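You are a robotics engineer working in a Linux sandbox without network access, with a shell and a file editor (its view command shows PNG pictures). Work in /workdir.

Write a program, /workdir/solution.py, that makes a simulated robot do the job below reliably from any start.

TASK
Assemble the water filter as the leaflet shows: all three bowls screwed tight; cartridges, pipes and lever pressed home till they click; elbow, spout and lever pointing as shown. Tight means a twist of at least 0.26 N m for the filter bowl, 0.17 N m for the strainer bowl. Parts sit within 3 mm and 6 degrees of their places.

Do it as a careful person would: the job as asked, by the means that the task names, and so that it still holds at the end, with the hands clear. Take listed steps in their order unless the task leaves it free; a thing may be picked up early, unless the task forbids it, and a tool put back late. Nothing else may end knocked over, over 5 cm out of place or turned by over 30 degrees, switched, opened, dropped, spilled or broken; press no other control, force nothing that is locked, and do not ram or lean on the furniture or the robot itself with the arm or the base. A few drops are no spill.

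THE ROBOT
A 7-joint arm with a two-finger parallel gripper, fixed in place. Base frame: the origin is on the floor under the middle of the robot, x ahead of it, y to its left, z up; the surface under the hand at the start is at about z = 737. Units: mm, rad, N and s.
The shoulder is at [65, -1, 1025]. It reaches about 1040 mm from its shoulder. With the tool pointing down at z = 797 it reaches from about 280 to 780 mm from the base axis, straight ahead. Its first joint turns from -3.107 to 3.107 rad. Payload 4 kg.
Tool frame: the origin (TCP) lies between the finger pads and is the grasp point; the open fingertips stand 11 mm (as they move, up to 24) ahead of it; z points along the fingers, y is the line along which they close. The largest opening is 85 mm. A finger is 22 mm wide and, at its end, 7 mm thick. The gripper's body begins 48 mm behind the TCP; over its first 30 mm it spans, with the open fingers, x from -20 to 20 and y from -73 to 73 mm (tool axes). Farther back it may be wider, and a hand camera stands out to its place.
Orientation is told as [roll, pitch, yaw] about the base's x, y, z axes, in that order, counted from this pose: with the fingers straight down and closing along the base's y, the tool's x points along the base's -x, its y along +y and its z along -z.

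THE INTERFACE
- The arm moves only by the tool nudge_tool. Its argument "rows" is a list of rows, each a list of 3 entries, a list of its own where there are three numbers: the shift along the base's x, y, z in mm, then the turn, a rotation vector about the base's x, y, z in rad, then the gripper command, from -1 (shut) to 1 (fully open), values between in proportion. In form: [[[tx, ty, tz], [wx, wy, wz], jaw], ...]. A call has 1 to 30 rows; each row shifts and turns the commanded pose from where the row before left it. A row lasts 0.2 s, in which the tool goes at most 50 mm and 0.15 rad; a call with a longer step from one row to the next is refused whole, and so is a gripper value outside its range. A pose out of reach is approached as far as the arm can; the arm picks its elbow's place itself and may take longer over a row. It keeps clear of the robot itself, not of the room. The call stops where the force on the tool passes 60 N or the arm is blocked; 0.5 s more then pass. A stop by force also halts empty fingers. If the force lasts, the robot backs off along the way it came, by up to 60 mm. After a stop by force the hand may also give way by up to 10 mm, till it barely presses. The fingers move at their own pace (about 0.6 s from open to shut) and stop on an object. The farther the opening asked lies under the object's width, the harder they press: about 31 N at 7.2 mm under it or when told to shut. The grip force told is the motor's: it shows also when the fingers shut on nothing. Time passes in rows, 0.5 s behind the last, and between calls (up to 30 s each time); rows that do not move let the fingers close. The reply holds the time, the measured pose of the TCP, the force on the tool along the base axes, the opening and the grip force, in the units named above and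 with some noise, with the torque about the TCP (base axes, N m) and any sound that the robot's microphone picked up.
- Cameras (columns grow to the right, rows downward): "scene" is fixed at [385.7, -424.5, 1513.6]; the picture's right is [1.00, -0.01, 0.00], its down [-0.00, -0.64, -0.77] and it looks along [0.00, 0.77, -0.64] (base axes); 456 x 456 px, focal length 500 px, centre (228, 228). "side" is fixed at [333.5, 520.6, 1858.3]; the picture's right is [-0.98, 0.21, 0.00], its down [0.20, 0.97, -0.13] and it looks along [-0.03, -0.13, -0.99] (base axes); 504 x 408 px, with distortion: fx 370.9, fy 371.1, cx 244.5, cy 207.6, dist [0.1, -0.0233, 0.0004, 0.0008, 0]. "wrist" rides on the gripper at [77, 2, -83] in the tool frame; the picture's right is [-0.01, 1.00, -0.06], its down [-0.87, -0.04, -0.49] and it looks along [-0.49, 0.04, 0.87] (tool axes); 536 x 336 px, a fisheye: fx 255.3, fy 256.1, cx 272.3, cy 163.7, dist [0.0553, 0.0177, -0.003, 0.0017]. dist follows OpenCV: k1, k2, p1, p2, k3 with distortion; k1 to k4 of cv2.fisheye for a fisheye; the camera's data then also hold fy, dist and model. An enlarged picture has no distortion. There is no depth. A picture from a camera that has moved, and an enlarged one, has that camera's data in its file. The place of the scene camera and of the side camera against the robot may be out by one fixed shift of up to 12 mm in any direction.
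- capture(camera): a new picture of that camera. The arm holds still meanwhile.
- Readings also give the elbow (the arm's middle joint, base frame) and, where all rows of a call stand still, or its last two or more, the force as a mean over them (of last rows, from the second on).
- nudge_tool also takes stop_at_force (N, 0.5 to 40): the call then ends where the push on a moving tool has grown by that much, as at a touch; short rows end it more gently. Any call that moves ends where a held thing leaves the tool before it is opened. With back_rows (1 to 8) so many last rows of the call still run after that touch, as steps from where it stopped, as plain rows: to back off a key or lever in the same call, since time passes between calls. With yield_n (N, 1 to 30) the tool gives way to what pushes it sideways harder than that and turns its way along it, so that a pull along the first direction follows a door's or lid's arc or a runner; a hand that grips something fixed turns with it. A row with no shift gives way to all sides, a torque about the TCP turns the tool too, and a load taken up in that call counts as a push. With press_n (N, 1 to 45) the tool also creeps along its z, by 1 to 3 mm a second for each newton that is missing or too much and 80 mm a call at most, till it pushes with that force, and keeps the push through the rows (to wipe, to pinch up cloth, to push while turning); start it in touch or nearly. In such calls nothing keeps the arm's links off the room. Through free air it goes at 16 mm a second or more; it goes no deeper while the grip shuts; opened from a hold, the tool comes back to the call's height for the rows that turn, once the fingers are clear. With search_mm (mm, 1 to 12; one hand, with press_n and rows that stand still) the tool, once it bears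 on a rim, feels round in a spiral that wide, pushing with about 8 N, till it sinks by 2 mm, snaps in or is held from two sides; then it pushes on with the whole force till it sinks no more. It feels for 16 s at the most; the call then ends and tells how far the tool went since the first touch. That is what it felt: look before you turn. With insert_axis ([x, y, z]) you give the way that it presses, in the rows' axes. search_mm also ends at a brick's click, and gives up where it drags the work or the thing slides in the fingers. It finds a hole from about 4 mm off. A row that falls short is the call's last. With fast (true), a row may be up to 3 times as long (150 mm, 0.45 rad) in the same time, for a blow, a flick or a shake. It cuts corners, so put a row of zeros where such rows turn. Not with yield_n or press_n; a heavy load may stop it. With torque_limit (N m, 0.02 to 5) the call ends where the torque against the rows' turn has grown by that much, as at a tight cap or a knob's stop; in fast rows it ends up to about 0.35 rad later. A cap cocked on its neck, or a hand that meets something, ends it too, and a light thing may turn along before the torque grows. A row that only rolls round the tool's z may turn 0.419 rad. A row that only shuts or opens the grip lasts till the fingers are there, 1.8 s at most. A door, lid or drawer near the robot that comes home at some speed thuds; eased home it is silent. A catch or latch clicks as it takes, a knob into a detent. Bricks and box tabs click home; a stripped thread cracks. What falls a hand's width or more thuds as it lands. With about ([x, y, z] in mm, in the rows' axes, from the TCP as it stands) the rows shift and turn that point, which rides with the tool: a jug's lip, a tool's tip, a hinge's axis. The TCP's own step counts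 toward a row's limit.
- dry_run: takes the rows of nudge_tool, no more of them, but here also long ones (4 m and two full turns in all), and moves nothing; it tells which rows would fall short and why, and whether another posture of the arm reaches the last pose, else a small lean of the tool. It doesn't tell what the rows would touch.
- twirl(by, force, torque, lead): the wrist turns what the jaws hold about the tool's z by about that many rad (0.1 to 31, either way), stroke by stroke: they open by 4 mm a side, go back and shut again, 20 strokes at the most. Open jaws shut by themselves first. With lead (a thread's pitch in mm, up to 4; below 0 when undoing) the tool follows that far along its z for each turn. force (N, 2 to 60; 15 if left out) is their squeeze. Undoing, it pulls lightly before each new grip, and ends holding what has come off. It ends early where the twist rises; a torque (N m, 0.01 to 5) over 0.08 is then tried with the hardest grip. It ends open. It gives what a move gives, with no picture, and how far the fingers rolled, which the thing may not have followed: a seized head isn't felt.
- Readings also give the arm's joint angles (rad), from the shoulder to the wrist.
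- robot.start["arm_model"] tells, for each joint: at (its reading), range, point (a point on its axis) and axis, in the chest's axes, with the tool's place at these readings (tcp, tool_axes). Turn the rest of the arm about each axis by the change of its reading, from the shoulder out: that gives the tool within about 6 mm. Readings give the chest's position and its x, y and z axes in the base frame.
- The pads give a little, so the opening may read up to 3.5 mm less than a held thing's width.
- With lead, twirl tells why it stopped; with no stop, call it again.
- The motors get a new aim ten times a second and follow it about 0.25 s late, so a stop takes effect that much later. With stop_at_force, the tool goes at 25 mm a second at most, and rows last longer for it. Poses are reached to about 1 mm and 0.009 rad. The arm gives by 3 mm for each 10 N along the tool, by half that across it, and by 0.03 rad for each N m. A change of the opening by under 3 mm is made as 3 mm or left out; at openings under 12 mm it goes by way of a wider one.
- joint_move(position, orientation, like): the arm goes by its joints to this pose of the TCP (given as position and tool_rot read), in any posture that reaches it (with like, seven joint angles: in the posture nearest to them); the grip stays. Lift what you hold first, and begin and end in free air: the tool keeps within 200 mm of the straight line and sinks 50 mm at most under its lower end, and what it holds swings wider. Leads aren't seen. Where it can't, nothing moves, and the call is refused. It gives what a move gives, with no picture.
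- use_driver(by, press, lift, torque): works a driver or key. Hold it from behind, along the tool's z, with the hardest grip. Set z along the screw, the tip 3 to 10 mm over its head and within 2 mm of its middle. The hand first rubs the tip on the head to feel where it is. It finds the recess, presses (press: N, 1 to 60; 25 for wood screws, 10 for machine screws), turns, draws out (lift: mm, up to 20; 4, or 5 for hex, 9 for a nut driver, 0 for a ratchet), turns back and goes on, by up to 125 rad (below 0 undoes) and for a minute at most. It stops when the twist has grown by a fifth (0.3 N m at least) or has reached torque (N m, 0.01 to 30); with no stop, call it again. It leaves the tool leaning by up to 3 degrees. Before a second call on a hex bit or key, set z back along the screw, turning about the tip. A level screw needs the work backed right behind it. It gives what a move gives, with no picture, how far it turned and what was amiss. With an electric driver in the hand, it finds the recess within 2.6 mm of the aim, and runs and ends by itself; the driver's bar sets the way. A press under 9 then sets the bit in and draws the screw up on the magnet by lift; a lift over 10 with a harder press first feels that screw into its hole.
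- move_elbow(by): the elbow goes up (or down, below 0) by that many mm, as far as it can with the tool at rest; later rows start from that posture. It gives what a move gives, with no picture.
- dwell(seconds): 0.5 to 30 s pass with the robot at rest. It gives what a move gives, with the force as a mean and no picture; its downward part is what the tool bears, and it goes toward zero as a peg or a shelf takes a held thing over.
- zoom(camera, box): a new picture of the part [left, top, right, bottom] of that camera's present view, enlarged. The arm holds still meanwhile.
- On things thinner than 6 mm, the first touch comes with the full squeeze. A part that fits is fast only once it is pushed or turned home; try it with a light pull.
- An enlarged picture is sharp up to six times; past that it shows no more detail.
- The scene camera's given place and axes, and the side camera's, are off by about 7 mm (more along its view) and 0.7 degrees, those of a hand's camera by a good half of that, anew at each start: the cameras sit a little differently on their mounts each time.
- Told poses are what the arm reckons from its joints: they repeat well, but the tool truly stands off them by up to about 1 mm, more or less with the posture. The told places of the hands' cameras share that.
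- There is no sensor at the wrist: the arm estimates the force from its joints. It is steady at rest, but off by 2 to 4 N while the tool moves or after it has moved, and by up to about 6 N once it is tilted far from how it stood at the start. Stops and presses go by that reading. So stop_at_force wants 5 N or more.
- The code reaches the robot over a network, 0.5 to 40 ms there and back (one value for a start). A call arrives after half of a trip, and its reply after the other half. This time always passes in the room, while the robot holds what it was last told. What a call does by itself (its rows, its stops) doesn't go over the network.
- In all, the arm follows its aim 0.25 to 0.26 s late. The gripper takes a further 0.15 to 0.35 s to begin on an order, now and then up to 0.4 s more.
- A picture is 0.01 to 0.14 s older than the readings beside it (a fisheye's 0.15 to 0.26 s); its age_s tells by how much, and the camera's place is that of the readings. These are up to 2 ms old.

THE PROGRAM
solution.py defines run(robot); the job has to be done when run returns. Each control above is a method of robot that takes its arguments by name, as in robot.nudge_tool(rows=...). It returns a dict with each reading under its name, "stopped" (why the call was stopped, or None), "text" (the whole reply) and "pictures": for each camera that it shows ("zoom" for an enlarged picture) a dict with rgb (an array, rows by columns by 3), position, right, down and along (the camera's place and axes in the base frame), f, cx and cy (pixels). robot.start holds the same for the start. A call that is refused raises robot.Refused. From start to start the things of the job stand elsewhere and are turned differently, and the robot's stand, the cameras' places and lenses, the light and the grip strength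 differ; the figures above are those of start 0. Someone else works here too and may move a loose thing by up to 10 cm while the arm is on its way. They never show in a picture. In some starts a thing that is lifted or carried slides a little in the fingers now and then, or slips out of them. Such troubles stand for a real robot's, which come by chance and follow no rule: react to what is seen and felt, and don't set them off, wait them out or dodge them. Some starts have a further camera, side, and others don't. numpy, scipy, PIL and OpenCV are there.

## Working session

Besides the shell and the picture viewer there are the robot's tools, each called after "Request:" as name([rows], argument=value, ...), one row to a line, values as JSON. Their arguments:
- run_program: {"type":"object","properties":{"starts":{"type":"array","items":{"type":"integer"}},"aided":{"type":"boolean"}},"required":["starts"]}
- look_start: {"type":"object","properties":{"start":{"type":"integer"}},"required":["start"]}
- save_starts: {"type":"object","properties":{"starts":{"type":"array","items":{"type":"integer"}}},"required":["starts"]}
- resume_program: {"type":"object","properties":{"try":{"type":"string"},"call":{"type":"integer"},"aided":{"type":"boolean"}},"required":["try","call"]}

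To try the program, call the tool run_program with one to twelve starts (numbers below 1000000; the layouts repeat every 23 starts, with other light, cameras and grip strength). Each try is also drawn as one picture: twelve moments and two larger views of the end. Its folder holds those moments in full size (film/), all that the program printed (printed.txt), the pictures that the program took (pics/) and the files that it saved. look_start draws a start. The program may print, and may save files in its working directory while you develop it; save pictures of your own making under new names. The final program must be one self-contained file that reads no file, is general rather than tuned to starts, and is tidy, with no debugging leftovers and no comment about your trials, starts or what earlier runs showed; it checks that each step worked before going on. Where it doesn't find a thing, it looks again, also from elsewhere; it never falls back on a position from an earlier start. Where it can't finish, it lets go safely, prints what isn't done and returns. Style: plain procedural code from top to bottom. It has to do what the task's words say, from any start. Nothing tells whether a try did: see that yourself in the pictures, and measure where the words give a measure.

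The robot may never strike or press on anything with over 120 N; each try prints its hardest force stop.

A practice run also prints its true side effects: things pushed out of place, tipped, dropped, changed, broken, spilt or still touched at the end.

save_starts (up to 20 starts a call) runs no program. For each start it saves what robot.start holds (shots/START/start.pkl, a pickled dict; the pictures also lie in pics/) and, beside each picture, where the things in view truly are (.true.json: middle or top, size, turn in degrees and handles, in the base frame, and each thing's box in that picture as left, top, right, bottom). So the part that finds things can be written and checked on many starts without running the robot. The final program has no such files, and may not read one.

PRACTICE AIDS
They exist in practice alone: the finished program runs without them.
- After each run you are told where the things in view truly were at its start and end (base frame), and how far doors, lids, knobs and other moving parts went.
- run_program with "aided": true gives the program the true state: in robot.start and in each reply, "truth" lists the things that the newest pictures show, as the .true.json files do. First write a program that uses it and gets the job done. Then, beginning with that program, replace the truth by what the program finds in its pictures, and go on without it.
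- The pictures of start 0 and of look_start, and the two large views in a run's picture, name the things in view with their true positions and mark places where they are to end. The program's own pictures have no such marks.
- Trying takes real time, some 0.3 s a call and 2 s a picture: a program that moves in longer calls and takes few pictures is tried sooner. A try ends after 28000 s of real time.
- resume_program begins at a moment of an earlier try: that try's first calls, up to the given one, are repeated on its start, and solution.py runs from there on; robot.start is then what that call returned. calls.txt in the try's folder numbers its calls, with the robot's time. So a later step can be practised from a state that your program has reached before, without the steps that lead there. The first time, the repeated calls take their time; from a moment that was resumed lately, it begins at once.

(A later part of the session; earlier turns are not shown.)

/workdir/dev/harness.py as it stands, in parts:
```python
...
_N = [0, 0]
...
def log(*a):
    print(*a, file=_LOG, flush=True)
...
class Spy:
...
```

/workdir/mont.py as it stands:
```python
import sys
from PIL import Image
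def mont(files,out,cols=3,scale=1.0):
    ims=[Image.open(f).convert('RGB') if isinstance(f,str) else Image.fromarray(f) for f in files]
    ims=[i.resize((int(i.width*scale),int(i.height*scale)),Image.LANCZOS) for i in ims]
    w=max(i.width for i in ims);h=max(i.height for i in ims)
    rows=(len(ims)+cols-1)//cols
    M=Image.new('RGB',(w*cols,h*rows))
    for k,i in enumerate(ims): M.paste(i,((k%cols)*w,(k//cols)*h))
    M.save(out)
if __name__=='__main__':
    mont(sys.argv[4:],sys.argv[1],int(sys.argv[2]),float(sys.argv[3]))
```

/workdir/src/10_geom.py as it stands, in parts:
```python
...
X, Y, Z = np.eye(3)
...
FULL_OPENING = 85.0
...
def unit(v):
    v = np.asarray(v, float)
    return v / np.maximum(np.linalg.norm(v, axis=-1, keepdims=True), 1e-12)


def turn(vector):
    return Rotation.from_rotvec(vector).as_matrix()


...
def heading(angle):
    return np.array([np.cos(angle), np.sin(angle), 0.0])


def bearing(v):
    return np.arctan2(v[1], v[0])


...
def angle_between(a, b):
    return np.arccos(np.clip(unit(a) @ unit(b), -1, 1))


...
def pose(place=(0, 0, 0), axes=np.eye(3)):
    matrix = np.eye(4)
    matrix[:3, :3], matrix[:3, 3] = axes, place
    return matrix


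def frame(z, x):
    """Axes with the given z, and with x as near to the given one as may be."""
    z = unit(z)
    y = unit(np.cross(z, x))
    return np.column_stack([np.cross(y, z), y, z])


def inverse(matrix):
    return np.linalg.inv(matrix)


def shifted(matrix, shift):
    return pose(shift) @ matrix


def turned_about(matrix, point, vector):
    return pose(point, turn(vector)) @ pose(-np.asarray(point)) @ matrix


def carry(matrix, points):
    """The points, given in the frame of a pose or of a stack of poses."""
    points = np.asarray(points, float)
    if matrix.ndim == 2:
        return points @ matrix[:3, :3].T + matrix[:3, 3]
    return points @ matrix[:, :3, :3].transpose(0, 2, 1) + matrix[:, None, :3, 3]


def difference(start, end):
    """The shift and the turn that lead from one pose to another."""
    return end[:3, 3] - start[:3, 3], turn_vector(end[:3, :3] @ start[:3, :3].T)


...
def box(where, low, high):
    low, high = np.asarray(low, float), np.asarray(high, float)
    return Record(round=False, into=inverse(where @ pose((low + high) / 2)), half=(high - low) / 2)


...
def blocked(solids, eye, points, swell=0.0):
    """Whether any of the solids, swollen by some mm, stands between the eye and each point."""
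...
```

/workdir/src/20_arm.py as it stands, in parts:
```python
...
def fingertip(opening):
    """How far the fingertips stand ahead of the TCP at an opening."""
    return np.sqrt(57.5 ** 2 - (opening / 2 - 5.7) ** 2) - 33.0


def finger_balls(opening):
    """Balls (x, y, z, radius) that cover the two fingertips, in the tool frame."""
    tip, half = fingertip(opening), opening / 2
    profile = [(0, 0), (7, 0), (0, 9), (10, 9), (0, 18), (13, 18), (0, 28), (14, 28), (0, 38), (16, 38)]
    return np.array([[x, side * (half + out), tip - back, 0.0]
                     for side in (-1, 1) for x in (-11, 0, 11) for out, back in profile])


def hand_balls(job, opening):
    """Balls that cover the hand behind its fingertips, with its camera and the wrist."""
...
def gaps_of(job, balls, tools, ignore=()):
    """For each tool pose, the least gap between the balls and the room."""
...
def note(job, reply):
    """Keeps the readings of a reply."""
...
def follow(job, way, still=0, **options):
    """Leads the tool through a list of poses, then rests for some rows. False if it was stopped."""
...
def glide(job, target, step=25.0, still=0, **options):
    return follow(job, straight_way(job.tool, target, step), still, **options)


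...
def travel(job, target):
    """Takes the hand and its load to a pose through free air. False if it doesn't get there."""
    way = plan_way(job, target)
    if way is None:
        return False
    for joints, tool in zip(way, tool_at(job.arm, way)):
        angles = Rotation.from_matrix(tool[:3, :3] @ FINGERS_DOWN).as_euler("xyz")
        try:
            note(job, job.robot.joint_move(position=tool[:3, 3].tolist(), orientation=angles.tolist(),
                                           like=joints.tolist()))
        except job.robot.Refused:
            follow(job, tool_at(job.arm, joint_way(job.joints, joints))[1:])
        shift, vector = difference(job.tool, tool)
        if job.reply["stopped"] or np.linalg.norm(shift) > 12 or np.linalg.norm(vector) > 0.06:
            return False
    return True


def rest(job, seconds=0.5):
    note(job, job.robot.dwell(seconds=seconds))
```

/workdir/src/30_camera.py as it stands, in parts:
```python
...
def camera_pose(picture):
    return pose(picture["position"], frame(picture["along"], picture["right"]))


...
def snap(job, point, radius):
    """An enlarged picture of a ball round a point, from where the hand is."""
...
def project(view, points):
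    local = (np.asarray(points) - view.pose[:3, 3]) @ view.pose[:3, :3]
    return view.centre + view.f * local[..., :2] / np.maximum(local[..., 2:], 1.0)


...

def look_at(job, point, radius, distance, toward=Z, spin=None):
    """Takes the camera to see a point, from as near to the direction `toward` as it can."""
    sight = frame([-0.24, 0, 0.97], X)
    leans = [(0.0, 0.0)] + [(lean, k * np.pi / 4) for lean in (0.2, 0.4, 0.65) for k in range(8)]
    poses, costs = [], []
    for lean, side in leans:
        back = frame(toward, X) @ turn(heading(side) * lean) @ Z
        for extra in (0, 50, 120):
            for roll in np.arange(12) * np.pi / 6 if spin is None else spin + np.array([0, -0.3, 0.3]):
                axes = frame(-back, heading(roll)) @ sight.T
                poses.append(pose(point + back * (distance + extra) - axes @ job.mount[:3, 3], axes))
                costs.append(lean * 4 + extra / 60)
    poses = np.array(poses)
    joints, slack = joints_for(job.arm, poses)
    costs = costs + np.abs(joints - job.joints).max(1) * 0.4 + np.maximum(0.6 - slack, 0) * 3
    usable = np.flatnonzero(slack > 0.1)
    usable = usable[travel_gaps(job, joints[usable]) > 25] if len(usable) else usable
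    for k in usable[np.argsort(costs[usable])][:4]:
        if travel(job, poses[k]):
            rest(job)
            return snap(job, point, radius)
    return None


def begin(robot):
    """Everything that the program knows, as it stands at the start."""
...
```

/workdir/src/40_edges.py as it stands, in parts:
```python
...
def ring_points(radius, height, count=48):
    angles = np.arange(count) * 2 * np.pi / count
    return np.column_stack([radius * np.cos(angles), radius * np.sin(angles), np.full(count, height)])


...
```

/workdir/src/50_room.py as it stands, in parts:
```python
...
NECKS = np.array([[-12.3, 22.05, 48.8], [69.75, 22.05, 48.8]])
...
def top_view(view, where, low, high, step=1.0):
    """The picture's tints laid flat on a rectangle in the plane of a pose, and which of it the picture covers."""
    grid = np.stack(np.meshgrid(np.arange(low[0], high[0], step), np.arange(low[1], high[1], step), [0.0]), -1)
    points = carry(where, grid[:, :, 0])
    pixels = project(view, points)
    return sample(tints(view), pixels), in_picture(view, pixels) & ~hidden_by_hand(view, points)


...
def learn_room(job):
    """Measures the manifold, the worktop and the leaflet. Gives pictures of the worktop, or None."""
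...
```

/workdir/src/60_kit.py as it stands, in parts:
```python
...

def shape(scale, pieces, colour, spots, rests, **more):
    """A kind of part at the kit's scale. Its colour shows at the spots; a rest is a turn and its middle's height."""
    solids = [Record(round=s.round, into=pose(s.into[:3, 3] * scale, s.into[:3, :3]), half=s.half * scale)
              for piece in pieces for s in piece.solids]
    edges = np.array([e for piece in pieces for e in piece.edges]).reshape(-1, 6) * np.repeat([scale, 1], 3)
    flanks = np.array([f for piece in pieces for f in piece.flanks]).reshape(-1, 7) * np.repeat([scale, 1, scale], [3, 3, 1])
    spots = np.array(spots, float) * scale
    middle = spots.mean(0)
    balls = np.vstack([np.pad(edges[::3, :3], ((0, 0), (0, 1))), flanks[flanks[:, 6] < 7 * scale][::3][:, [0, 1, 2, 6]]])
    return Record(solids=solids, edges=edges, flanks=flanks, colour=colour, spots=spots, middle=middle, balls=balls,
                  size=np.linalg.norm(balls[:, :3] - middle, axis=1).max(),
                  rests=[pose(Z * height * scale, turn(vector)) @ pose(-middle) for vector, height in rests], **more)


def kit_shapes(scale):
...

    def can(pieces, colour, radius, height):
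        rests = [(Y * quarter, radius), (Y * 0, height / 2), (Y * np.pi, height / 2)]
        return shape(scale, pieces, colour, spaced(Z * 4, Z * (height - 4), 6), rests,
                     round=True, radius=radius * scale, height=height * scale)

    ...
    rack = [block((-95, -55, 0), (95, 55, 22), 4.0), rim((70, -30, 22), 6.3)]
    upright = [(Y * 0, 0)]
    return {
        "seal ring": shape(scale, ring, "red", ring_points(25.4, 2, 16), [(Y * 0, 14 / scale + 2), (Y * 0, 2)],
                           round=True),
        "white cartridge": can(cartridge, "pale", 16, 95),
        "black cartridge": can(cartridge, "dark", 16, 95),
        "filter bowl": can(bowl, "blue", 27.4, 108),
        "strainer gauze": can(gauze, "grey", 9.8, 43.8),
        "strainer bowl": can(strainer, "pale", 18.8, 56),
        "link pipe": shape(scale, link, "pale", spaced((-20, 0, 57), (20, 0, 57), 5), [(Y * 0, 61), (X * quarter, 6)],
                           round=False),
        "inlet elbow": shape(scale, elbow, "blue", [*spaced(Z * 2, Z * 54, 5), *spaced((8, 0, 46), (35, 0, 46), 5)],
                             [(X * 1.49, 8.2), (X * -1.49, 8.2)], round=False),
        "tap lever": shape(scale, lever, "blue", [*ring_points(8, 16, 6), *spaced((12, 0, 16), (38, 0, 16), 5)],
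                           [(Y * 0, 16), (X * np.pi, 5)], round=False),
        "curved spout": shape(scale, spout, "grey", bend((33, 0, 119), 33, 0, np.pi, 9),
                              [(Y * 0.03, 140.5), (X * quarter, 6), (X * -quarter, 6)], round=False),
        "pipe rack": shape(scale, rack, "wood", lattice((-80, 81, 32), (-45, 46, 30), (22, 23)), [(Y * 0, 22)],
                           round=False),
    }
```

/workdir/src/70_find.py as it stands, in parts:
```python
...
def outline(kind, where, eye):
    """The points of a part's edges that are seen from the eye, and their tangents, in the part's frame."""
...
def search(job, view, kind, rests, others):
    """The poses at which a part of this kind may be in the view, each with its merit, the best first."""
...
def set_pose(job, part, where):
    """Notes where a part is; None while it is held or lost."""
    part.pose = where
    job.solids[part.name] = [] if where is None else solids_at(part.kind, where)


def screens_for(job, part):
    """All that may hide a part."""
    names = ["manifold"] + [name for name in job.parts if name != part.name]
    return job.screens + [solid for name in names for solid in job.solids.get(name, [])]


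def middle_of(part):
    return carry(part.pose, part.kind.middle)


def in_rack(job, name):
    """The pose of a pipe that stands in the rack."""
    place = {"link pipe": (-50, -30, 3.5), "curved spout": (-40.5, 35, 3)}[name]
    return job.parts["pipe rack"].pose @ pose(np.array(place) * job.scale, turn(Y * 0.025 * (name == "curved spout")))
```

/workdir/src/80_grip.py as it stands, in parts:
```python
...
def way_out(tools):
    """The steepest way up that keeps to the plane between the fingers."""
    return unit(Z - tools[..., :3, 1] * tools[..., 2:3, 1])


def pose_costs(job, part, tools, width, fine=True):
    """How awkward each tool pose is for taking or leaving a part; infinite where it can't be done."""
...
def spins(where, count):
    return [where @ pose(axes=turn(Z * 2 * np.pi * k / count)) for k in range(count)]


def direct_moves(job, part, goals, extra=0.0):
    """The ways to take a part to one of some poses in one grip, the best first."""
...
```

```bash
cd /workdir && cat >> src/70_find.py <<'E'
def leads_in(job, part, views):
    """The poses at which a part may be in some views, the likeliest first."""
    rests = part.kind.rests if part.strayed else [part.kind.rests[k] for k in part.kind.usual]
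    found = [lead for view in views for lead in search(job, view, part.kind, rests, screens_for(job, part))]
    leads = []
    for _, where in sorted(found, key=lambda lead: -lead[0]):
        if all(np.linalg.norm(carry(where, part.kind.middle) - carry(lead, part.kind.middle)) > 20 for lead in leads):
            leads.append(where)
    return leads


def other_way_round(part, where):
    return turned_about(where, carry(where, part.kind.middle), Z * np.pi)


def take_stock(job, views):
    """Finds all the parts roughly, the plainest to see first."""
    kinds = kit_shapes(job.scale)
    for name in ("pipe rack", "link pipe", "curved spout", "seal ring 1", "seal ring 2", "filter bowl 1", "filter bowl 2",
                 "black cartridge", "inlet elbow", "tap lever", "white cartridge", "strainer gauze", "strainer bowl"):
        part = job.parts[name] = Record(name=name, kind=kinds[name.rstrip(" 12")], pose=None, strayed=False, home=False)
        if name in ("link pipe", "curved spout") and job.parts["pipe rack"].pose is not None:
            set_pose(job, part, in_rack(job, name))
        else:
            set_pose(job, part, next(iter(leads_in(job, part, views)), None))


def inspect(job, part):
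    """Measures a part's pose from near by. False if it isn't there."""
    kind, others = part.kind, screens_for(job, part)
    middle = middle_of(part)
    if abs(part.pose[2, 2]) > 0.7 and part.name in ("link pipe", "curved spout"):
        front = part.pose[:3, 1] * -np.sign(part.pose[:3, 1] @ middle)
        sides = [Z + 0.9 * front + 0.6 * part.pose[:3, 0], Z + 0.9 * front - 0.6 * part.pose[:3, 0]]
    else:
        sides = [Z - 0.6 * unit(middle * [1, 1, 0]), Z]
    views = [look_at(job, middle, min(kind.size, 60) + 25, 210, side) for side in sides]
    views = [view for view in views if view]
    if not views:
        return False
    guesses = [part.pose] + [other_way_round(part, part.pose)] * bool(kind.round and abs(part.pose[2, 2]) < 0.5)
    fits = [fit_pose(views, kind, guess, (10, 10, 1.0, 0.03, 0.03, 0.3), others, reaches=(4, 3, 2, 1.2, 0.8))
            for guess in guesses]
    where, share = max(fits, key=lambda fit: fit[1])
    set_pose(job, part, where)
    return share > 0.45


E
python3 - <<'E'
s=open('/workdir/src/60_kit.py').read()
s=s.replace('def shape(scale, pieces, colour, spots, rests, **more):','def shape(scale, pieces, colour, spots, rests, usual=(0,), **more):')
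s=s.replace('middle=middle, balls=balls,\n                  size=','middle=middle, balls=balls,\n                  usual=usual, size=')
s=s.replace('def can(pieces, colour, radius, height):','def can(pieces, colour, radius, height, usual=(0,)):').replace('Z * (height - 4), 6), rests,\n','Z * (height - 4), 6), rests, usual,\n')
s=s.replace('9.8, 43.8)','9.8, 43.8, (1,))').replace('(X * -1.49, 8.2)], round','(X * -1.49, 8.2)], (0, 1), round')
open('/workdir/src/60_kit.py','w').write(s)
s=open('/workdir/src/30_camera.py').read()
s=s.replace('''        back = frame(toward, X) @ turn(heading(side) * lean) @ Z
''','''        back = frame(toward, X) @ turn(heading(side) * lean) @ Z
        hidden = blocked(screens, point + back * distance, point + ring_points(radius / 2, 0, 12)).mean()
''').replace('costs.append(lean * 4 + extra / 60)','costs.append(lean * 4 + extra / 60 + hidden * 6)').replace('toward=Z, spin=None):','toward=Z, spin=None, screens=()):')
open('/workdir/src/30_camera.py','w').write(s)
s=open('/workdir/src/70_find.py').read()
s=s.replace('+ 25, 210, side) for','+ 25, 210, side, screens=others) for')
open('/workdir/src/70_find.py','w').write(s)
E
cat > src/85_hand.py <<'E'
# ---------------------------------------------------------------- taking and leaving parts

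def set_jaws(job, opening):
    job.jaw = float(np.clip(2 * opening / FULL_OPENING - 1, -1, 1))
    note(job, job.robot.nudge_tool(rows=[[[0, 0, 0], [0, 0, 0], job.jaw]] * 3))


def settle(job, target):
    """Brings the tool exactly to a pose that is near."""
    for _ in range(3):
        shift, vector = difference(job.tool, target)
        if np.linalg.norm(shift) + 60 * np.linalg.norm(vector) < 0.4 or not glide(job, target):
            break


def hold(job, part, within):
    """Notes the pose that a held part has in the tool's frame."""
    job.held, job.within = part, within
    job.load = np.column_stack([carry(within, part.kind.balls[:, :3]), part.kind.balls[:, 3]])
    set_pose(job, part, None)


def roomy_opening(job, part, tool, width):
    """The widest opening, within reason, at which the fingers clear what is round a part."""
    tools = np.array([shifted(tool, way_out(tool) * rise) for rise in (0, 20, 40)])
    for spare in (22, 16, 12):
        opening = min(width + spare, FULL_OPENING)
        balls = np.vstack([finger_balls(opening), hand_balls(job, opening)])
        if gaps_of(job, balls, tools, (part.name, "table")).min() > 5:
            return opening
    return width + 8


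def take(job, part, move, squeeze):
    """Grips a part. False if it isn't there, or isn't held."""
    tool, width = move.start @ move.grip.hold, move.grip.width
    set_jaws(job, roomy_opening(job, part, tool, width))
    if not travel(job, shifted(tool, way_out(tool) * 60)):
        return False
    rest(job)
    view = snap(job, middle_of(part), part.kind.size + 15)
    where, share = fit_pose([view], part.kind, move.start, (0.7, 0.7, 0.01, 0.001, 0.001, 0.02), screens_for(job, part))
    if share < 0.35:
        return False
    tool = where @ move.grip.hold
    if not glide(job, tool, 12, stop_at_force=9):
        glide(job, shifted(job.tool, way_out(tool) * 60))
        return False
    settle(job, tool)
    set_jaws(job, width - squeeze)
    hold(job, part, inverse(job.tool) @ where)
    return abs(job.opening - width + 1) < 4


def see_in_hand(job):
    """Measures how the held part sits between the fingers. False if it isn't seen there."""
    part, where = job.held, job.tool @ job.within
    rest(job)
    view = snap(job, carry(where, part.kind.middle * 0.7), part.kind.size + 15)
    where, share = fit_pose([view], part.kind, where, (1.0, 0.5, 1.0, 0.01, 0.04, 0.01), screens_for(job, part), job.tool)
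    hold(job, part, inverse(job.tool) @ where)
    return share > 0.35


def let_go(job):
    """Opens the fingers and lifts them off the part."""
    part, where = job.held, job.tool @ job.within
    set_jaws(job, roomy_opening(job, part, job.tool, job.opening + 1.5))
    job.held, job.load = None, np.zeros((0, 4))
    set_pose(job, part, where)
    glide(job, shifted(job.tool, way_out(job.tool) * 60), 15)


E
cat >> dev/harness.py <<'E'
import sys, base64, zlib, traceback
_fit = fit_pose
def fit_pose(views, kind, guess, *a, **k):
    w, q = _fit(views, kind, guess, *a, **k)
    f = sys._getframe(1); who = f.f_code.co_name
    if who != 'search':
        log('  fit %s v%s q=%.2f d=%s rot=%s' % (who, [v.n for v in views], q, carry(w, kind.middle) - carry(guess, kind.middle), difference(guess, w)[1].round(3).tolist()))
        if who not in ('recheck',):
            for v in views:
                if q < getattr(v, 'best', 0): continue
                v.best = q; im = v.rgb[..., ::-1].copy()
                for p in project(v, carry(w, outline(kind, w, v.pose[:3, 3])[0])): cv2.circle(im, tuple(int(c) for c in np.clip(p * 8, -9e4, 9e4)), 8, (0, 255, 0), -1, cv2.LINE_AA, 3)
                cv2.imwrite('f%04d.jpg' % v.n, im)
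    return w, q
def checkpoint(job, name):
    d = {k: v for k, v in vars(job).items() if k not in ('robot', 'reply')}
    d['lens'] = dict(d['lens'], rgb=np.zeros(d['lens']['rgb'].shape, 'u1'))
    pickle.dump((_N[0], d), open('c_%s.pkl' % name, 'wb')); log('== checkpoint', name, _N[0], 'real %.0f' % (time.time() - _T0))
_T0 = time.time()
def resumed(robot):
    n, d = pickle.loads(zlib.decompress(base64.b64decode(STATE)))
    job = Record(**d); job.robot = Spy(robot); _N[0] = n
    K = kit_shapes(job.scale)
    for p in job.parts.values(): p.kind = K[p.name.rstrip(' 12')]
    rest(job)
    return job
def peek(job, point, radius, name, camera='scene'):
    c = job.scene; P = camera_pose(c); l = carry(inverse(P), point); u = np.array([c['cx'], c['cy']]) + c['f'] * l[:2] / l[2]; h = max(c['f'] * radius / l[2], 30)
    u = np.clip(u, h, 455 - h)
    r = job.robot.zoom(camera='scene', box=[int(x) for x in (*(u - h), *(u + h))])
    cv2.imwrite('p_%s.jpg' % name, np.asarray(r['pictures']['zoom']['rgb'], 'u1')[..., ::-1])
    for t in r.get('truth') or []:
        if np.linalg.norm(np.array(t['centre'])[:2] - point[:2]) < 45 and t['name'] != 'leaflet':
            log('  TRUE', name, t['name'], carry(inverse(job.manifold), t['centre']) / job.scale, 'foot %.1f' % ((t['foot_top_z'][0] - job.level) / job.scale), 'tilt', t['tilt'], 'yaw %.0f' % (t['yaw'] - np.degrees(bearing(job.manifold[:3, 0]))))
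def seat(job, p, z, yaw=0):
    return job.manifold @ pose(np.array([p[0], p[1], z]) * job.scale, turn(Z * yaw))
def foot(job, what=''):
    w = inverse(job.manifold) @ job.tool @ job.within
    log('  FOOT', what, w[:3, 3] / job.scale, 'F', job.force)
E
cat > resume.sh <<'E'
#!/bin/bash
# usage: resume.sh run checkpoint devfiles... ; embeds the job state, prints the call number
cd /workdir; python3 - "$1" "$2" <<'P'
import sys,pickle,zlib,base64
b=open(f'runs/{sys.argv[1]}/c_{sys.argv[2]}.pkl','rb').read(); print('call',pickle.loads(b)[0])
open('tmp/state.py','w').write('STATE = %r\n'%base64.b64encode(zlib.compress(b)))
P
shift; shift; ./build.sh dev/harness.py tmp/state.py "$@"
E
chmod +x resume.sh
cat > dev/x1.py <<'E'
def run(robot):
    job = begin(Spy(robot)); job.scene = {k: v for k, v in robot.start['pictures']['scene'].items() if k != 'rgb'}
    views = learn_room(job)
    take_stock(job, views)
    for p in job.parts.values(): log('PART', p.name, None if p.pose is None else middle_of(p))
    rest(job); checkpoint(job, 'stock')
    for k, squeeze in ((0, 2.0), (1, 4.0)):
        part = job.parts['seal ring %d' % (k + 1)]
        log('inspect', inspect(job, part))
        m = direct_moves(job, part, spins(seat(job, NECKS[k], 38), 24))[0]
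        log('take', take(job, part, m, squeeze), m.grip.width)
        glide(job, shifted(job.tool, Z * 60), 12)
        travel(job, shifted(m.goal, Z * 30) @ inverse(job.within))
        log('seen', see_in_hand(job))
        glide(job, shifted(m.goal, Z * 14) @ inverse(job.within)); settle(job, shifted(m.goal, Z * 14) @ inverse(job.within))
        log('seen', see_in_hand(job))
        glide(job, m.goal @ inverse(job.within), 2); foot(job)
        let_go(job)
        peek(job, m.goal[:3, 3], 70, 'ring%d' % k)
    rest(job); checkpoint(job, 'rings')
E
./build.sh dev/harness.py dev/x1.py
```

```text
1337 solution.py
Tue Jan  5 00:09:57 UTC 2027
```

Request:
run_program(starts=[5], aided=true)

```text
start 5: the program crashed; ended at 140 s after 48 calls; force stops 0; side effects: none; picture: runs/009_start5/film.png
truly, at the start (base frame, mm): filter manifold middle [490.0, 183.0, 773.0], turned -46.0 degrees; seal ring middle [206.0, 324.0, 762.0], turned -46.0 degrees; seal ring middle [265.0, 263.0, 762.0], turned -46.0 degrees; strainer gauze middle [569.0, -89.0, 769.0], turned 30.0 degrees; white cartridge middle [213.0, 467.0, 763.0], turned 168.0 degrees; black cartridge middle [332.0, 412.0, 763.0], turned -24.0 degrees; filter bowl middle [91.0, 457.0, 774.0], turned 126.0 degrees; filter bowl middle [369.0, 497.0, 774.0], turned -112.0 degrees; strainer bowl middle [436.0, 63.0, 765.0], turned -132.0 degrees; link pipe middle [712.0, -4.0, 783.0], turned 129.0 degrees; inlet elbow middle [679.0, -145.0, 753.0], turned 125.0 degrees; curved spout middle [792.0, 3.0, 830.0], turned -51.0 degrees; tap lever middle [744.0, -153.0, 757.0], turned -44.0 degrees; leaflet middle [616.0, 306.0, 881.0], turned -46.0 degrees; seal rest middle [236.0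, 294.0, 753.0], turned -46.0 degrees
truly, at the end (base frame, mm): filter manifold middle [490.0, 183.0, 773.0], turned -46.0 degrees; seal ring middle [206.0, 324.0, 762.0], turned -46.0 degrees; seal ring middle [265.0, 263.0, 762.0], turned -46.0 degrees; strainer gauze middle [569.0, -89.0, 769.0], turned 30.0 degrees; white cartridge middle [213.0, 467.0, 763.0], turned 168.0 degrees; black cartridge middle [332.0, 412.0, 763.0], turned -24.0 degrees; filter bowl middle [91.0, 457.0, 774.0], turned 126.0 degrees; filter bowl middle [369.0, 497.0, 774.0], turned -112.0 degrees; strainer bowl middle [436.0, 63.0, 765.0], turned -132.0 degrees; link pipe middle [712.0, -4.0, 783.0], turned 129.0 degrees; inlet elbow middle [679.0, -145.0, 753.0], turned 125.0 degrees; curved spout middle [792.0, 3.0, 830.0], turned -51.0 degrees; tap lever middle [744.0, -153.0, 757.0], turned -44.0 degrees; seal rest middle [236.0, 294.0, 753.0], turned -46.0 degrees; leaflet middle [616.0, 306.0, 881.0], turned -46.0 degrees; burner cap middle [-25.0, 491.0, 753.0], turned -71.0 degrees
Traceback (most recent call last):
  File "solution.py", line 1327, in run
    m = direct_moves(job, part, spins(seat(job, NECKS[k], 38), 24))[0]
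        ~~~~~~~~~~~~~~~~~~~~~~~~~~~~~~~~~~~~~~~~~~~~~~~~~~~~~~~~~~~^^^
IndexError: list index out of range
```

```bash
cd /workdir && cat > lg.sh <<'E'
#!/bin/bash
# usage: lg.sh run [from-pattern] : compact log
cd /workdir; sed -n "/${2:-.}/,\$p" runs/$1/log.txt | grep -v -E '#[0-9]+ (zoom|dwell|joint)[^\x27"]*$|#[0-9]+ dwell.*  \(|REFUSED' | sed -E "s/ q3=[-0-9.]+//; s/ t=[0-9]+//; s/ \([0-9.]+s\)//; s/^ +//; s/, /,/g; s/stop_at_force/saf/; s/nudge //; s/'//g" | cut -c1-${W:-230}
E
chmod +x lg.sh; ./lg.sh 009_start5; grep -c REFUSED runs/009_start5/log.txt
```

```text
#1 n=1 {saf: 20} p=[447.0,214.0,1087.4] F=[-0.4,0.0,0.4] M=[-0.03,-0.09,-0.05] w=85.1 g=0.1 q7=2.49 
#2 joint n=0 dq=0.19 dp=[-0.2  0.2 -0. ] p=[378.3,192.6,1108.9] F=[0.3,0.2,0.3] M=[-0.02,0.14,0.1] w=85.1 g=0.0 q7=0.36 
#5 joint n=0 dq=0.10 dp=[ 0.6 -0.7 -0.5] p=[444.9,145.6,1084.6] F=[0.7,0.6,0.6] M=[-0.22,0.18,-0.03] w=85.1 g=0.0 q7=0.38 
#8 joint n=0 dq=0.01 dp=[-0.4 -0.4  0.3] p=[510.7,171.9,885.3] F=[0.3,0.2,-0.1] M=[-0.07,0.08,0.04] w=85.1 g=0.1 q7=-1.66 
#11 joint n=0 dq=0.03 dp=[-0.3  0.1 -0. ] p=[431.4,178.7,905.0] F=[1.3,0.8,-0.6] M=[-0.11,0.22,-0.01] w=85.1 g=0.1 q7=-0.63 
#14 joint n=0 dq=0.04 dp=[ 0.2 -0.3 -0.2] p=[440.4,181.3,885.0] F=[-0.1,0.2,0.3] M=[0.07,0.0,-0.02] w=85.1 g=0.1 q7=1.60 
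#17 joint n=0 dq=0.01 dp=[ 0.1  0.  -0.3] p=[453.6,250.8,947.0] F=[0.1,-0.4,0.7] M=[-0.05,0.2,-0.05] w=85.1 g=0.0 q7=1.55 
#20 joint n=0 dq=0.00 dp=[ 0.2  0.  -0.3] p=[519.1,84.9,933.4] F=[2.3,0.1,-0.4] M=[0.13,0.21,0.06] w=85.1 g=0.1 q7=0.40 
#23 joint n=0 dq=0.02 dp=[ 0.4  0.3 -0.1] p=[502.9,82.3,1006.5] F=[0.6,0.2,-1.2] M=[-0.11,0.1,0.0] w=85.1 g=0.0 q7=-0.04 
#24 joint n=0 dq=0.04 dp=[-0.3  0.3 -0.5] p=[368.2,478.8,1044.0] F=[1.5,0.1,0.2] M=[0.04,0.24,0.02] w=85.1 g=0.0 q7=0.67 
#27 joint n=0 dq=0.01 dp=[ 0.2 -0.3  0.5] p=[233.7,326.7,1045.0] F=[2.3,0.4,-0.1] M=[0.06,0.35,0.12] w=85.1 g=0.0 q7=1.29 
#30 joint n=0 dq=0.02 dp=[ 0.1 -0.5  0.1] p=[427.8,41.1,1044.6] F=[0.9,0.5,0.4] M=[-0.04,0.23,-0.01] w=85.1 g=0.1 q7=2.20 
#33 joint n=0 dq=0.02 dp=[-0.3  0.   0.1] p=[624.8,-140.6,1044.6] F=[1.0,1.3,0.0] M=[-0.25,0.22,-0.03] w=85.1 g=0.0 q7=0.91 
#36 joint n=0 dq=0.02 dp=[-0.5 -1.  -0.1] p=[748.2,-22.0,1026.9] F=[0.8,0.0,0.7] M=[-0.09,0.17,-0.07] w=85.1 g=0.1 q7=0.76 
#39 joint n=0 dq=0.01 dp=[-0.5  0.4  0.1] p=[454.8,122.0,1141.1] F=[1.3,-0.1,0.6] M=[0.0,0.2,0.12] w=85.1 g=0.0 q7=1.61 
PART pipe rack [767.3  -23.38 768.68]
PART link pipe [711.41  -3.53 807.83]
PART curved spout [792.09   2.3  888.31]
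PART seal ring 1 [206.07 324.41 762.59]
PART seal ring 2 [265.13 264.18 762.71]
PART filter bowl 1 [ 90.82 457.78 774.46]
PART filter bowl 2 [369.   497.48 774.37]
PART black cartridge [332.41 412.51 762.7 ]
PART inlet elbow [ 679.61 -135.28  755.01]
PART tap lever [ 744.85 -150.83  762.94]
PART white cartridge [211.62 467.28 763.  ]
PART strainer gauze [568.51 -89.18 768.97]
PART strainer bowl [435.27  63.18 765.79]
== checkpoint stock 42 real 153
#43 joint n=0 dq=0.02 dp=[-0.5  0.1  0.1] p=[166.2,271.5,988.8] F=[1.0,0.7,0.6] M=[0.0,0.04,0.09] w=85.1 g=0.0 q7=2.82 
#46 joint n=0 dq=0.02 dp=[ 0.2  0.3 -0.4] p=[266.3,326.5,990.0] F=[-1.0,-0.4,-0.6] M=[0.01,-0.12,-0.1] w=85.1 g=0.1 q7=2.35 
fit inspect v[45,48] q=0.93 d=[-0.23 -0.53 -0.12] rot=[0.003,-0.005,-0.0]
inspect True
0
```

```bash
cd /workdir && cat > lg.sh <<'E'
#!/usr/bin/env python3
# usage: lg.sh run [from-pattern [to-pattern]] : compact log
import sys,re,os
t=open(f'/workdir/runs/{sys.argv[1]}/log.txt').read()
if len(sys.argv)>2: t=t[re.search(sys.argv[2],t).start():]
if len(sys.argv)>3 and re.search(sys.argv[3],t): t=t[:re.search(sys.argv[3],t).end()]
for l in t.split('\n'):
    if re.search(r'#\d+ (zoom|dwell|joint)',l) and not re.search(r"\[['\"]",l) or 'REFUSED' in l and 'joint_move' in l: continue
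    if not os.environ.get('ALL') and re.search(r'nudge n=\d+  t=',l) and not re.search(r"\[['\"]",l) and not re.search(r'n=3 .* g=([1-9])',l): continue
    l=re.sub(r" q[37]=[-0-9.]+| t=\d+| \([0-9.]+s\)|nudge |'",'',l.strip()).replace(', ',',').replace('stop_at_force','saf')
    print(re.sub(' +',' ',l)[:int(os.environ.get('W',260))])
E
python3 - <<'E'
s=open('/workdir/src/70_find.py').read()
s=s.replace('''views)), None))
''','''views)), None))
    if job.parts["curved spout"].pose is not None:
        job.solids.pop("unseen")
''')
open('/workdir/src/70_find.py','w').write(s)
s=open('/workdir/dev/x1.py').read()
s='def run(robot):\n    job = resumed(robot); job.solids.pop("unseen", 0)\n'+s[s.index('    for k, sq'):]
open('/workdir/dev/x2.py','w').write(s)
E
./resume.sh 009_start5 stock dev/x2.py
```

```text
call 42
1336 solution.py
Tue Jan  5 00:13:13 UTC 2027
```

Request:
resume_program(try="009_start5", call=42, aided=true)

```text
start 5: the program crashed; ended at 207 s after 44 calls; force stops 0; side effects: none; picture: runs/010_start5/film.png
truly, at the start (base frame, mm): filter manifold middle [490.0, 183.0, 773.0], turned -46.0 degrees; seal ring middle [206.0, 324.0, 762.0], turned -46.0 degrees; seal ring middle [265.0, 263.0, 762.0], turned -46.0 degrees; strainer gauze middle [569.0, -89.0, 769.0], turned 30.0 degrees; white cartridge middle [213.0, 467.0, 763.0], turned 168.0 degrees; black cartridge middle [332.0, 412.0, 763.0], turned -24.0 degrees; filter bowl middle [91.0, 457.0, 774.0], turned 126.0 degrees; filter bowl middle [369.0, 497.0, 774.0], turned -112.0 degrees; strainer bowl middle [436.0, 63.0, 765.0], turned -132.0 degrees; link pipe middle [712.0, -4.0, 783.0], turned 129.0 degrees; inlet elbow middle [679.0, -145.0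, 753.0], turned 125.0 degrees; curved spout middle [792.0, 3.0, 830.0], turned -51.0 degrees; tap lever middle [744.0, -153.0, 757.0], turned -44.0 degrees; leaflet middle [616.0, 306.0, 881.0], turned -46.0 degrees; seal rest middle [236.0, 294.0, 753.0], turned -46.0 degrees
truly, at the end (base frame, mm): filter manifold middle [490.0, 183.0, 773.0], turned -46.0 degrees; seal ring middle [497.0, 208.0, 782.0], turned -108.0 degrees; seal ring middle [260.0, 272.0, 762.0], turned -47.0 degrees; strainer gauze middle [569.0, -89.0, 769.0], turned 30.0 degrees; white cartridge middle [213.0, 467.0, 763.0], turned 168.0 degrees; black cartridge middle [332.0, 412.0, 763.0], turned -24.0 degrees; filter bowl middle [91.0, 457.0, 774.0], turned 126.0 degrees; filter bowl middle [369.0, 497.0, 774.0], turned -112.0 degrees; strainer bowl middle [436.0, 63.0, 765.0], turned -132.0 degrees; link pipe middle [712.0, -4.0, 783.0], turned 129.0 degrees; inlet elbow middle [679.0, -145.0, 753.0], turned 125.0 degrees; curved spout middle [792.0, 3.0, 830.0], turned -51.0 degrees; tap lever middle [744.0, -153.0, 757.0], turned -44.0 degrees; leaflet middle [616.0, 306.0, 881.0], turned -46.0 degrees; pipe rack middle [768.0, -24.0, 758.0], turned -51.0 degrees; seal rest middle [231.0, 301.0, 753.0], turned -46.0 degrees
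Traceback (most recent call last):
  File "solution.py", line 1330, in run
    log('seen', see_in_hand(job))
                ~~~~~~~~~~~^^^^^
  File "solution.py", line 1213, in see_in_hand
    view = snap(job, carry(where, part.kind.middle * 0.7), part.kind.size + 15)
                                  ^^^^^^^^^
AttributeError: 'NoneType' object has no attribute 'kind'
```

```bash
cd /workdir && r=$(ls -t runs | head -1); echo $r; ./lg.sh $r; python3 mont.py tmp/a.png 6 0.5 runs/$r/f*.jpg runs/$r/p_*.jpg
```

```text
010_start5
fit inspect v[46,49] q=0.95 d=[-0.38 -0.85 -0.17] rot=[-0.001,-0.003,-0.001]
inspect True
fit take v[53] q=0.92 d=[ 0.54 0.88 -0. ] rot=[-0.0,0.0,-0.0]
#54 n=6 {saf: 9} p=[208.3,325.4,777.9] F=[-0.4,-0.1,-0.8] M=[-0.01,-0.03,0.06] w=79.2 g=0.0 
#58 n=3 p=[209.7,326.3,780.7] F=[0.82,0.85,3.77] M=[-0.12,-0.01,-0.12] w=55.7 g=1.7 
take True 57.16246365966166
fit see_in_hand v[63] q=0.82 d=[ 0.56 -0.15 -0.3 ] rot=[-0.019,-0.037,-0.0]
seen True
fit see_in_hand v[69] q=0.81 d=[ 0.22 0.29 -0.13] rot=[0.001,-0.006,-0.0]
seen True
FOOT [-11.75 21.47 37.81] F [ 0.2 -0.4 0.8]
TRUE ring0 filter manifold [ 0.74 0.28 25.85] foot -0.7 tilt 0 yaw -0
TRUE ring0 seal ring [-12.08 22.36 34.69] foot 32.7 tilt 0 yaw -62
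fit inspect v[76,79] q=0.34 d=[-0.02 0.15 0.19] rot=[-0.001,0.001,-0.0]
inspect False
fit take v[83] q=0.30 d=[-0.15 0.48 -0. ] rot=[-0.0,0.0,0.0]
take False 57.16246365966166
```

View /workdir/tmp/a.png

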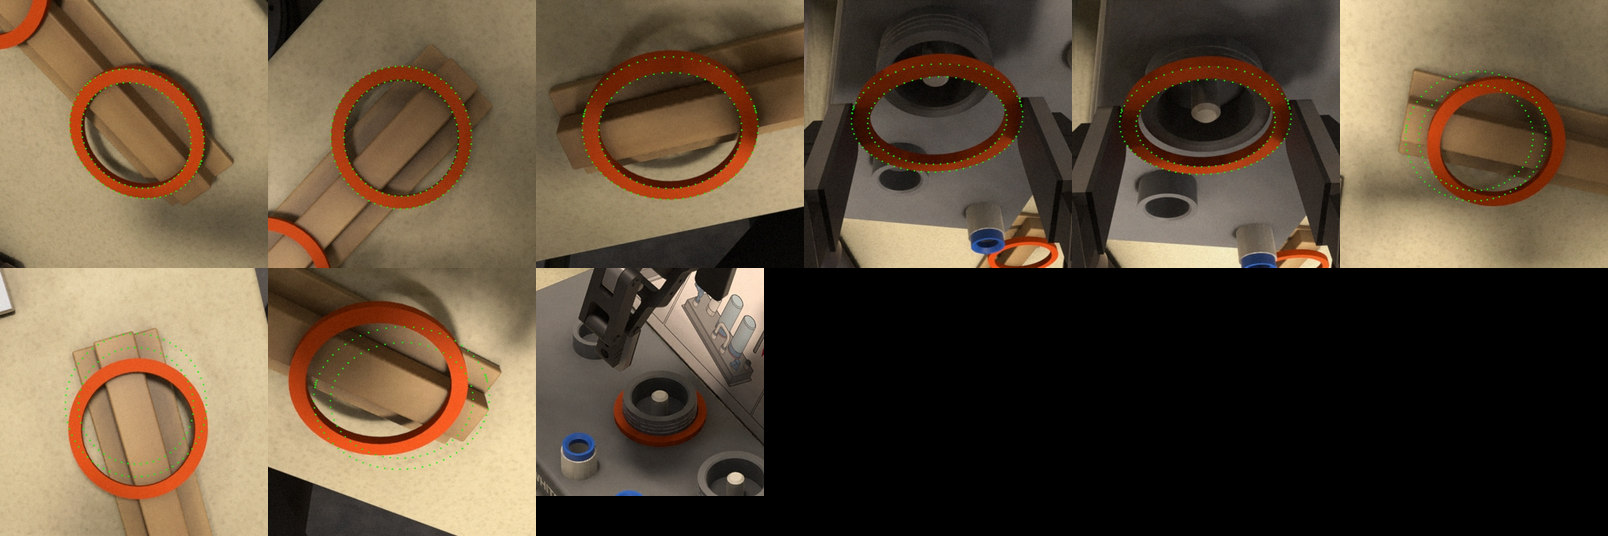

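```bash
cd /workdir && python3 - <<'E'
s=open('/workdir/src/70_find.py').read()
s=s.replace('''def inspect(job, part):''','''def note_rail(job, part, view):
    """Notes the piece of rail on which a ring rests, by the run of the edges that show through the ring."""
    flat, _ = top_view(view, pose(part.pose[:3, 3]), (-20, -20), (20, 20), 0.5)
    back, right = np.gradient(flat, axis=(0, 1))
    inside = np.hypot(*np.mgrid[-20:20:0.5, -20:20:0.5]) < 19 * job.scale
    across = np.angle(((right + 1j * back) ** 2)[inside].sum()) / 2
    rail = pose(part.pose[:3, 3], turn(Z * across))
    job.solids["rail of " + part.name] = [box(rail, (-10, -48, -20), (10, 48, 0)), box(rail, (-22, -48, -20), (22, 48, -8))]


def inspect(job, part):''')
s=s.replace('''    set_pose(job, part, where)
    return share > 0.45''','''    set_pose(job, part, where)
    if "ring" in part.name and where[2, 3] > job.level + 7:
        note_rail(job, part, views[-1])
    return share > 0.45''')
open('/workdir/src/70_find.py','w').write(s)
E
cat > dev/xlib.py <<'E'
def fetch(job, name, goals, hover, squeeze=85):
    part = job.parts[name]
    log('inspect', name, inspect(job, part))
    m = direct_moves(job, part, goals)[0]
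    log('take', take(job, part, m, squeeze), 'width %.1f tilt %.0f cost %.1f' % (m.grip.width, np.degrees(angle_between(m.grip.hold[:3, 2], -Z)), m.cost))
    glide(job, shifted(job.tool, Z * 60), 12)
    log('travel', travel(job, shifted(m.goal, Z * (hover + 15)) @ inverse(job.within)))
    see_in_hand(job)
    glide(job, shifted(m.goal, Z * hover) @ inverse(job.within)); settle(job, shifted(m.goal, Z * hover) @ inverse(job.within))
    return m
def top_tool(job, part, z, width, depth):
    tools = np.array([pose(carry(part.pose, Z * z * job.scale) + Z * (fingertip(width) - depth), frame(-Z, heading(a))) for a in np.arange(24) * np.pi / 12])
    return tools[pose_costs(job, part, tools, width).argmin()]
E
cat > dev/x2.py <<'E'
def run(robot):
    job = resumed(robot); job.solids.pop("unseen", 0)
    for k, squeeze in ((0, 2.0), (1, 4.0)):
        m = fetch(job, 'seal ring %d' % (k + 1), spins(seat(job, NECKS[k], 38), 24), 14, squeeze)
        glide(job, m.goal @ inverse(job.within), 2); foot(job)
        let_go(job)
        peek(job, m.goal[:3, 3], 70, 'ring%d' % k)
    rest(job); checkpoint(job, 'rings')
    for k, name in enumerate(('white cartridge', 'black cartridge')):
        m = fetch(job, name, spins(seat(job, NECKS[k], 36), 24), 17)
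        glide(job, shifted(job.tool, -Z * 30), 1.1, stop_at_force=6); rest(job); foot(job)
        let_go(job)
        peek(job, m.goal[:3, 3] + 40 * Z, 80, name[:5])
        part = job.parts[name]
        set_jaws(job, 6); t = top_tool(job, part, 95, 6, -4); travel(job, shifted(t, Z * 15)); glide(job, t)
        for f in (8, 16, 26, 40):
            follow(job, [job.tool], 5, press_n=f); log('  top', (job.tool[2, 3] - fingertip(job.opening) - job.level) / job.scale)
        glide(job, shifted(job.tool, Z * 50))
        peek(job, m.goal[:3, 3] + 40 * Z, 80, name[:5] + '2')
    rest(job); checkpoint(job, 'cartridges')
E
./resume.sh 009_start5 stock dev/xlib.py dev/x2.py
```

```text
call 42
1365 solution.py
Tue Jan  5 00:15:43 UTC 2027
```

Request:
resume_program(try="009_start5", call=42, aided=true)

```text
start 5: the program ran to its end; ended at 379 s after 142 calls; force stops 0; side effects: none; picture: runs/011_start5/film.png
truly, at the start (base frame, mm): filter manifold middle [490.0, 183.0, 773.0], turned -46.0 degrees; seal ring middle [206.0, 324.0, 762.0], turned -46.0 degrees; seal ring middle [265.0, 263.0, 762.0], turned -46.0 degrees; strainer gauze middle [569.0, -89.0, 769.0], turned 30.0 degrees; white cartridge middle [213.0, 467.0, 763.0], turned 168.0 degrees; black cartridge middle [332.0, 412.0, 763.0], turned -24.0 degrees; filter bowl middle [91.0, 457.0, 774.0], turned 126.0 degrees; filter bowl middle [369.0, 497.0, 774.0], turned -112.0 degrees; strainer bowl middle [436.0, 63.0, 765.0], turned -132.0 degrees; link pipe middle [712.0, -4.0, 783.0], turned 129.0 degrees; inlet elbow middle [679.0, -145.0, 753.0], turned 125.0 degrees; curved spout middle [792.0, 3.0, 830.0], turned -51.0 degrees; tap lever middle [744.0, -153.0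, 757.0], turned -44.0 degrees; leaflet middle [616.0, 306.0, 881.0], turned -46.0 degrees; seal rest middle [236.0, 294.0, 753.0], turned -46.0 degrees
truly, at the end (base frame, mm): filter manifold middle [490.0, 183.0, 773.0], turned -46.0 degrees; seal ring middle [496.0, 208.0, 782.0], turned 179.0 degrees; seal ring middle [555.0, 147.0, 782.0], turned -180.0 degrees; strainer gauze middle [569.0, -89.0, 769.0], turned 30.0 degrees; white cartridge middle [490.0, 221.0, 839.0], turned 115.0 degrees; black cartridge middle [555.0, 148.0, 828.0], turned -106.0 degrees; filter bowl middle [91.0, 457.0, 774.0], turned 126.0 degrees; filter bowl middle [369.0, 497.0, 774.0], turned -112.0 degrees; strainer bowl middle [436.0, 63.0, 765.0], turned -132.0 degrees; link pipe middle [712.0, -4.0, 783.0], turned 129.0 degrees; inlet elbow middle [679.0, -145.0, 753.0], turned 125.0 degrees; curved spout middle [792.0, 3.0, 830.0], turned -51.0 degrees; tap lever middle [744.0, -153.0, 757.0], turned -44.0 degrees; leaflet middle [616.0, 306.0, 881.0], turned -46.0 degrees; pipe rack middle [768.0, -24.0, 758.0], turned -51.0 degrees; seal rest middle [236.0, 294.0, 753.0], turned -46.0 degrees
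```

```bash
cd /workdir && r=$(ls -t runs | head -1); echo $r; ./lg.sh $r | grep -v "filter manifold"; python3 mont.py tmp/a.png 6 0.5 $(ls runs/$r/f*.jpg | tail -9) runs/$r/p_[bw]*.jpg
```

```text
011_start5
fit inspect v[46,49] q=0.84 d=[-0.28 -0.47 -0.45] rot=[0.003,-0.002,0.001]
inspect seal ring 1 True
fit take v[53] q=0.93 d=[-0.18 0.57 0. ] rot=[-0.0,-0.0,-0.0]
#54 n=5 {saf: 9} p=[204.4,327.0,777.7] F=[0.1,1.4,-0.4] M=[-0.21,-0.03,0.07] w=79.2 g=0.1 
take True width 57.2 tilt 12 cost 0.4
travel True
fit see_in_hand v[63] q=0.79 d=[ 0.01 0.52 -0.28] rot=[0.01,0.009,-0.001]
FOOT [-12.61 22.05 37.94] F [ 1.2 -0.6 0. ]
TRUE ring0 seal ring [-12.76 21.65 34.69] foot 32.7 tilt 0 yaw 225
fit inspect v[74,77] q=0.87 d=[ 0.33 -0.74 -1.38] rot=[0.012,0.004,0.003]
inspect seal ring 2 True
fit take v[81] q=0.78 d=[-0.58 0.28 0. ] rot=[-0.0,-0.0,0.0]
#82 n=6 {saf: 9} p=[264.9,266.3,776.7] F=[0.2,0.5,0.4] M=[-0.2,0.15,0.06] w=79.2 g=0.2 
take True width 57.2 tilt 12 cost 0.5
travel True
fit see_in_hand v[91] q=0.51 d=[-0.41 0.1 0.13] rot=[0.042,0.043,0.0]
FOOT [70.12 22.96 39.18] F [1.7 2.2 1.7]
TRUE ring1 seal ring [70.67 21.39 34.69] foot 32.7 tilt 0 yaw -134
== checkpoint rings 100 real 82
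fit inspect v[104,107] q=0.70 d=[ 0.27 0.19 -0.91] rot=[0.001,0.003,0.0]
fit inspect v[104,107] q=0.60 d=[-0.29 0.3 -0.91] rot=[0.0,0.001,0.001]
inspect white cartridge True
fit take v[112] q=0.73 d=[-0.13 -0.27 0. ] rot=[-0.0,-0.0,-0.003]
#113 n=6 {saf: 9} p=[232.7,462.8,774.4] F=[0.4,1.4,-0.5] M=[0.03,0.04,0.04] w=53.1 g=0.0 
#117 n=3 p=[233.7,461.8,774.6] F=[0.3,1.16,-1.27] M=[-0.07,-0.03,0.04] w=31.7 g=69.5 
take True width 31.7 tilt 60 cost 0.8
travel True
fit see_in_hand v[122] q=0.70 d=[-1.01 0.96 0.11] rot=[0.012,0.009,-0.002]
#127 n=28 {saf: 6} p=[490.1,218.3,861.8] F=[-0.6,-1.5,3.0] M=[0.13,0.29,0.2] w=31.7 g=69.4 ["stopped in row 13: the force on the tool changed by as much as was asked; the commanded pose now lies on the rows line,as far along as the tool got"]
FOOT [-12.28 21.94 43.52] F [-0.51 -1.67 3.06]
TRUE white seal ring [-12.76 21.65 34.69] foot 32.7 tilt 0 yaw 225
TRUE white white cartridge [-26.02 24.95 90.73] foot 39.6 tilt 18 yaw 163
#136 n=6 {press_n: 8} p=[496.5,207.3,909.8] F=[0.32,0.13,5.13] M=[0.09,0.21,0.09] w=6.4 g=0.0 
top 136.3078873737296
#137 n=6 {press_n: 16} p=[499.5,207.7,905.3] F=[0.64,-0.75,12.64] M=[0.09,0.02,-0.09] w=6.4 g=0.1 
top 131.88365538985755
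#138 n=6 {press_n: 26} p=[501.7,208.6,905.2] F=[1.47,-0.26,23.89] M=[0.24,0.12,-0.09] w=6.4 g=0.0 
top 131.78533912354936
#139 n=6 {press_n: 40} p=[505.7,209.7,904.4] F=[4.15,0.0,37.06] M=[0.43,0.13,-0.2] w=6.4 g=0.1 
top 130.99880899308314
TRUE white2 seal ring [-12.76 21.65 34.69] foot 32.7 tilt 0 yaw 225
TRUE white2 white cartridge [-26.03 26.34 90.73] foot 39.6 tilt 19 yaw 161
fit inspect v[145,148] q=0.83 d=[-0.4 -0.3 -0.55] rot=[-0.002,-0.004,-0.001]
fit inspect v[145,148] q=0.73 d=[ 0.12 -0.56 -0.49] rot=[-0.001,-0.003,-0.002]
inspect black cartridge True
fit take v[152] q=0.84 d=[0.25 0.1 0. ] rot=[-0.0,-0.0,-0.0]
#153 n=6 {saf: 9} p=[298.6,426.9,774.6] F=[1.1,0.6,0.5] M=[-0.11,0.33,-0.04] w=43.5 g=0.0 
#157 n=3 p=[298.5,426.9,775.5] F=[0.52,0.14,0.24] M=[-0.05,0.14,0.06] w=32.3 g=71.0 
take True width 31.7 tilt 60 cost 0.8
travel True
fit see_in_hand v[163] q=0.86 d=[-0.02 -0.33 0.01] rot=[-0.004,0.004,-0.001]
#168 n=28 {saf: 6} p=[551.3,135.5,876.1] F=[2.8,0.6,1.3] M=[0.05,0.17,0.36] w=32.3 g=70.9 ["stopped in row 13: the force on the tool changed by as much as was asked; the commanded pose now lies on the rows line,as far along as the tool got"]
FOOT [70.04 22.08 42.94] F [2.77 0.66 1.25]
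TRUE black seal ring [70.67 21.39 34.69] foot 32.7 tilt 0 yaw -134
TRUE black black cartridge [69.97 22.08 92.7 ] foot 45.5 tilt 1 yaw -60
#178 n=6 {press_n: 8} p=[555.1,148.6,910.9] F=[-0.84,0.47,5.7] M=[-0.13,0.12,0.06] w=6.7 g=0.2 
top 137.38314118673085
#179 n=6 {press_n: 16} p=[556.3,149.1,905.7] F=[-1.52,0.59,12.06] M=[-0.12,0.17,0.06] w=6.7 g=0.0 
top 132.270695338701
#180 n=6 {press_n: 26} p=[557.3,149.2,904.5] F=[-2.26,0.65,23.64] M=[-0.19,0.35,0.01] w=6.7 g=0.8 
top 131.09090014300173
#181 n=6 {press_n: 40} p=[555.9,149.1,900.4] F=[-7.75,-0.92,36.15] M=[-0.19,0.74,-0.01] w=6.7 g=0.3 [heard: snap]
top 127.0599332243627
TRUE black2 seal ring [70.67 21.39 34.69] foot 32.7 tilt 0 yaw -134
TRUE black2 black cartridge [69.97 22.08 79.92] foot 32.7 tilt 0 yaw -60
== checkpoint cartridges 184 real 250
```

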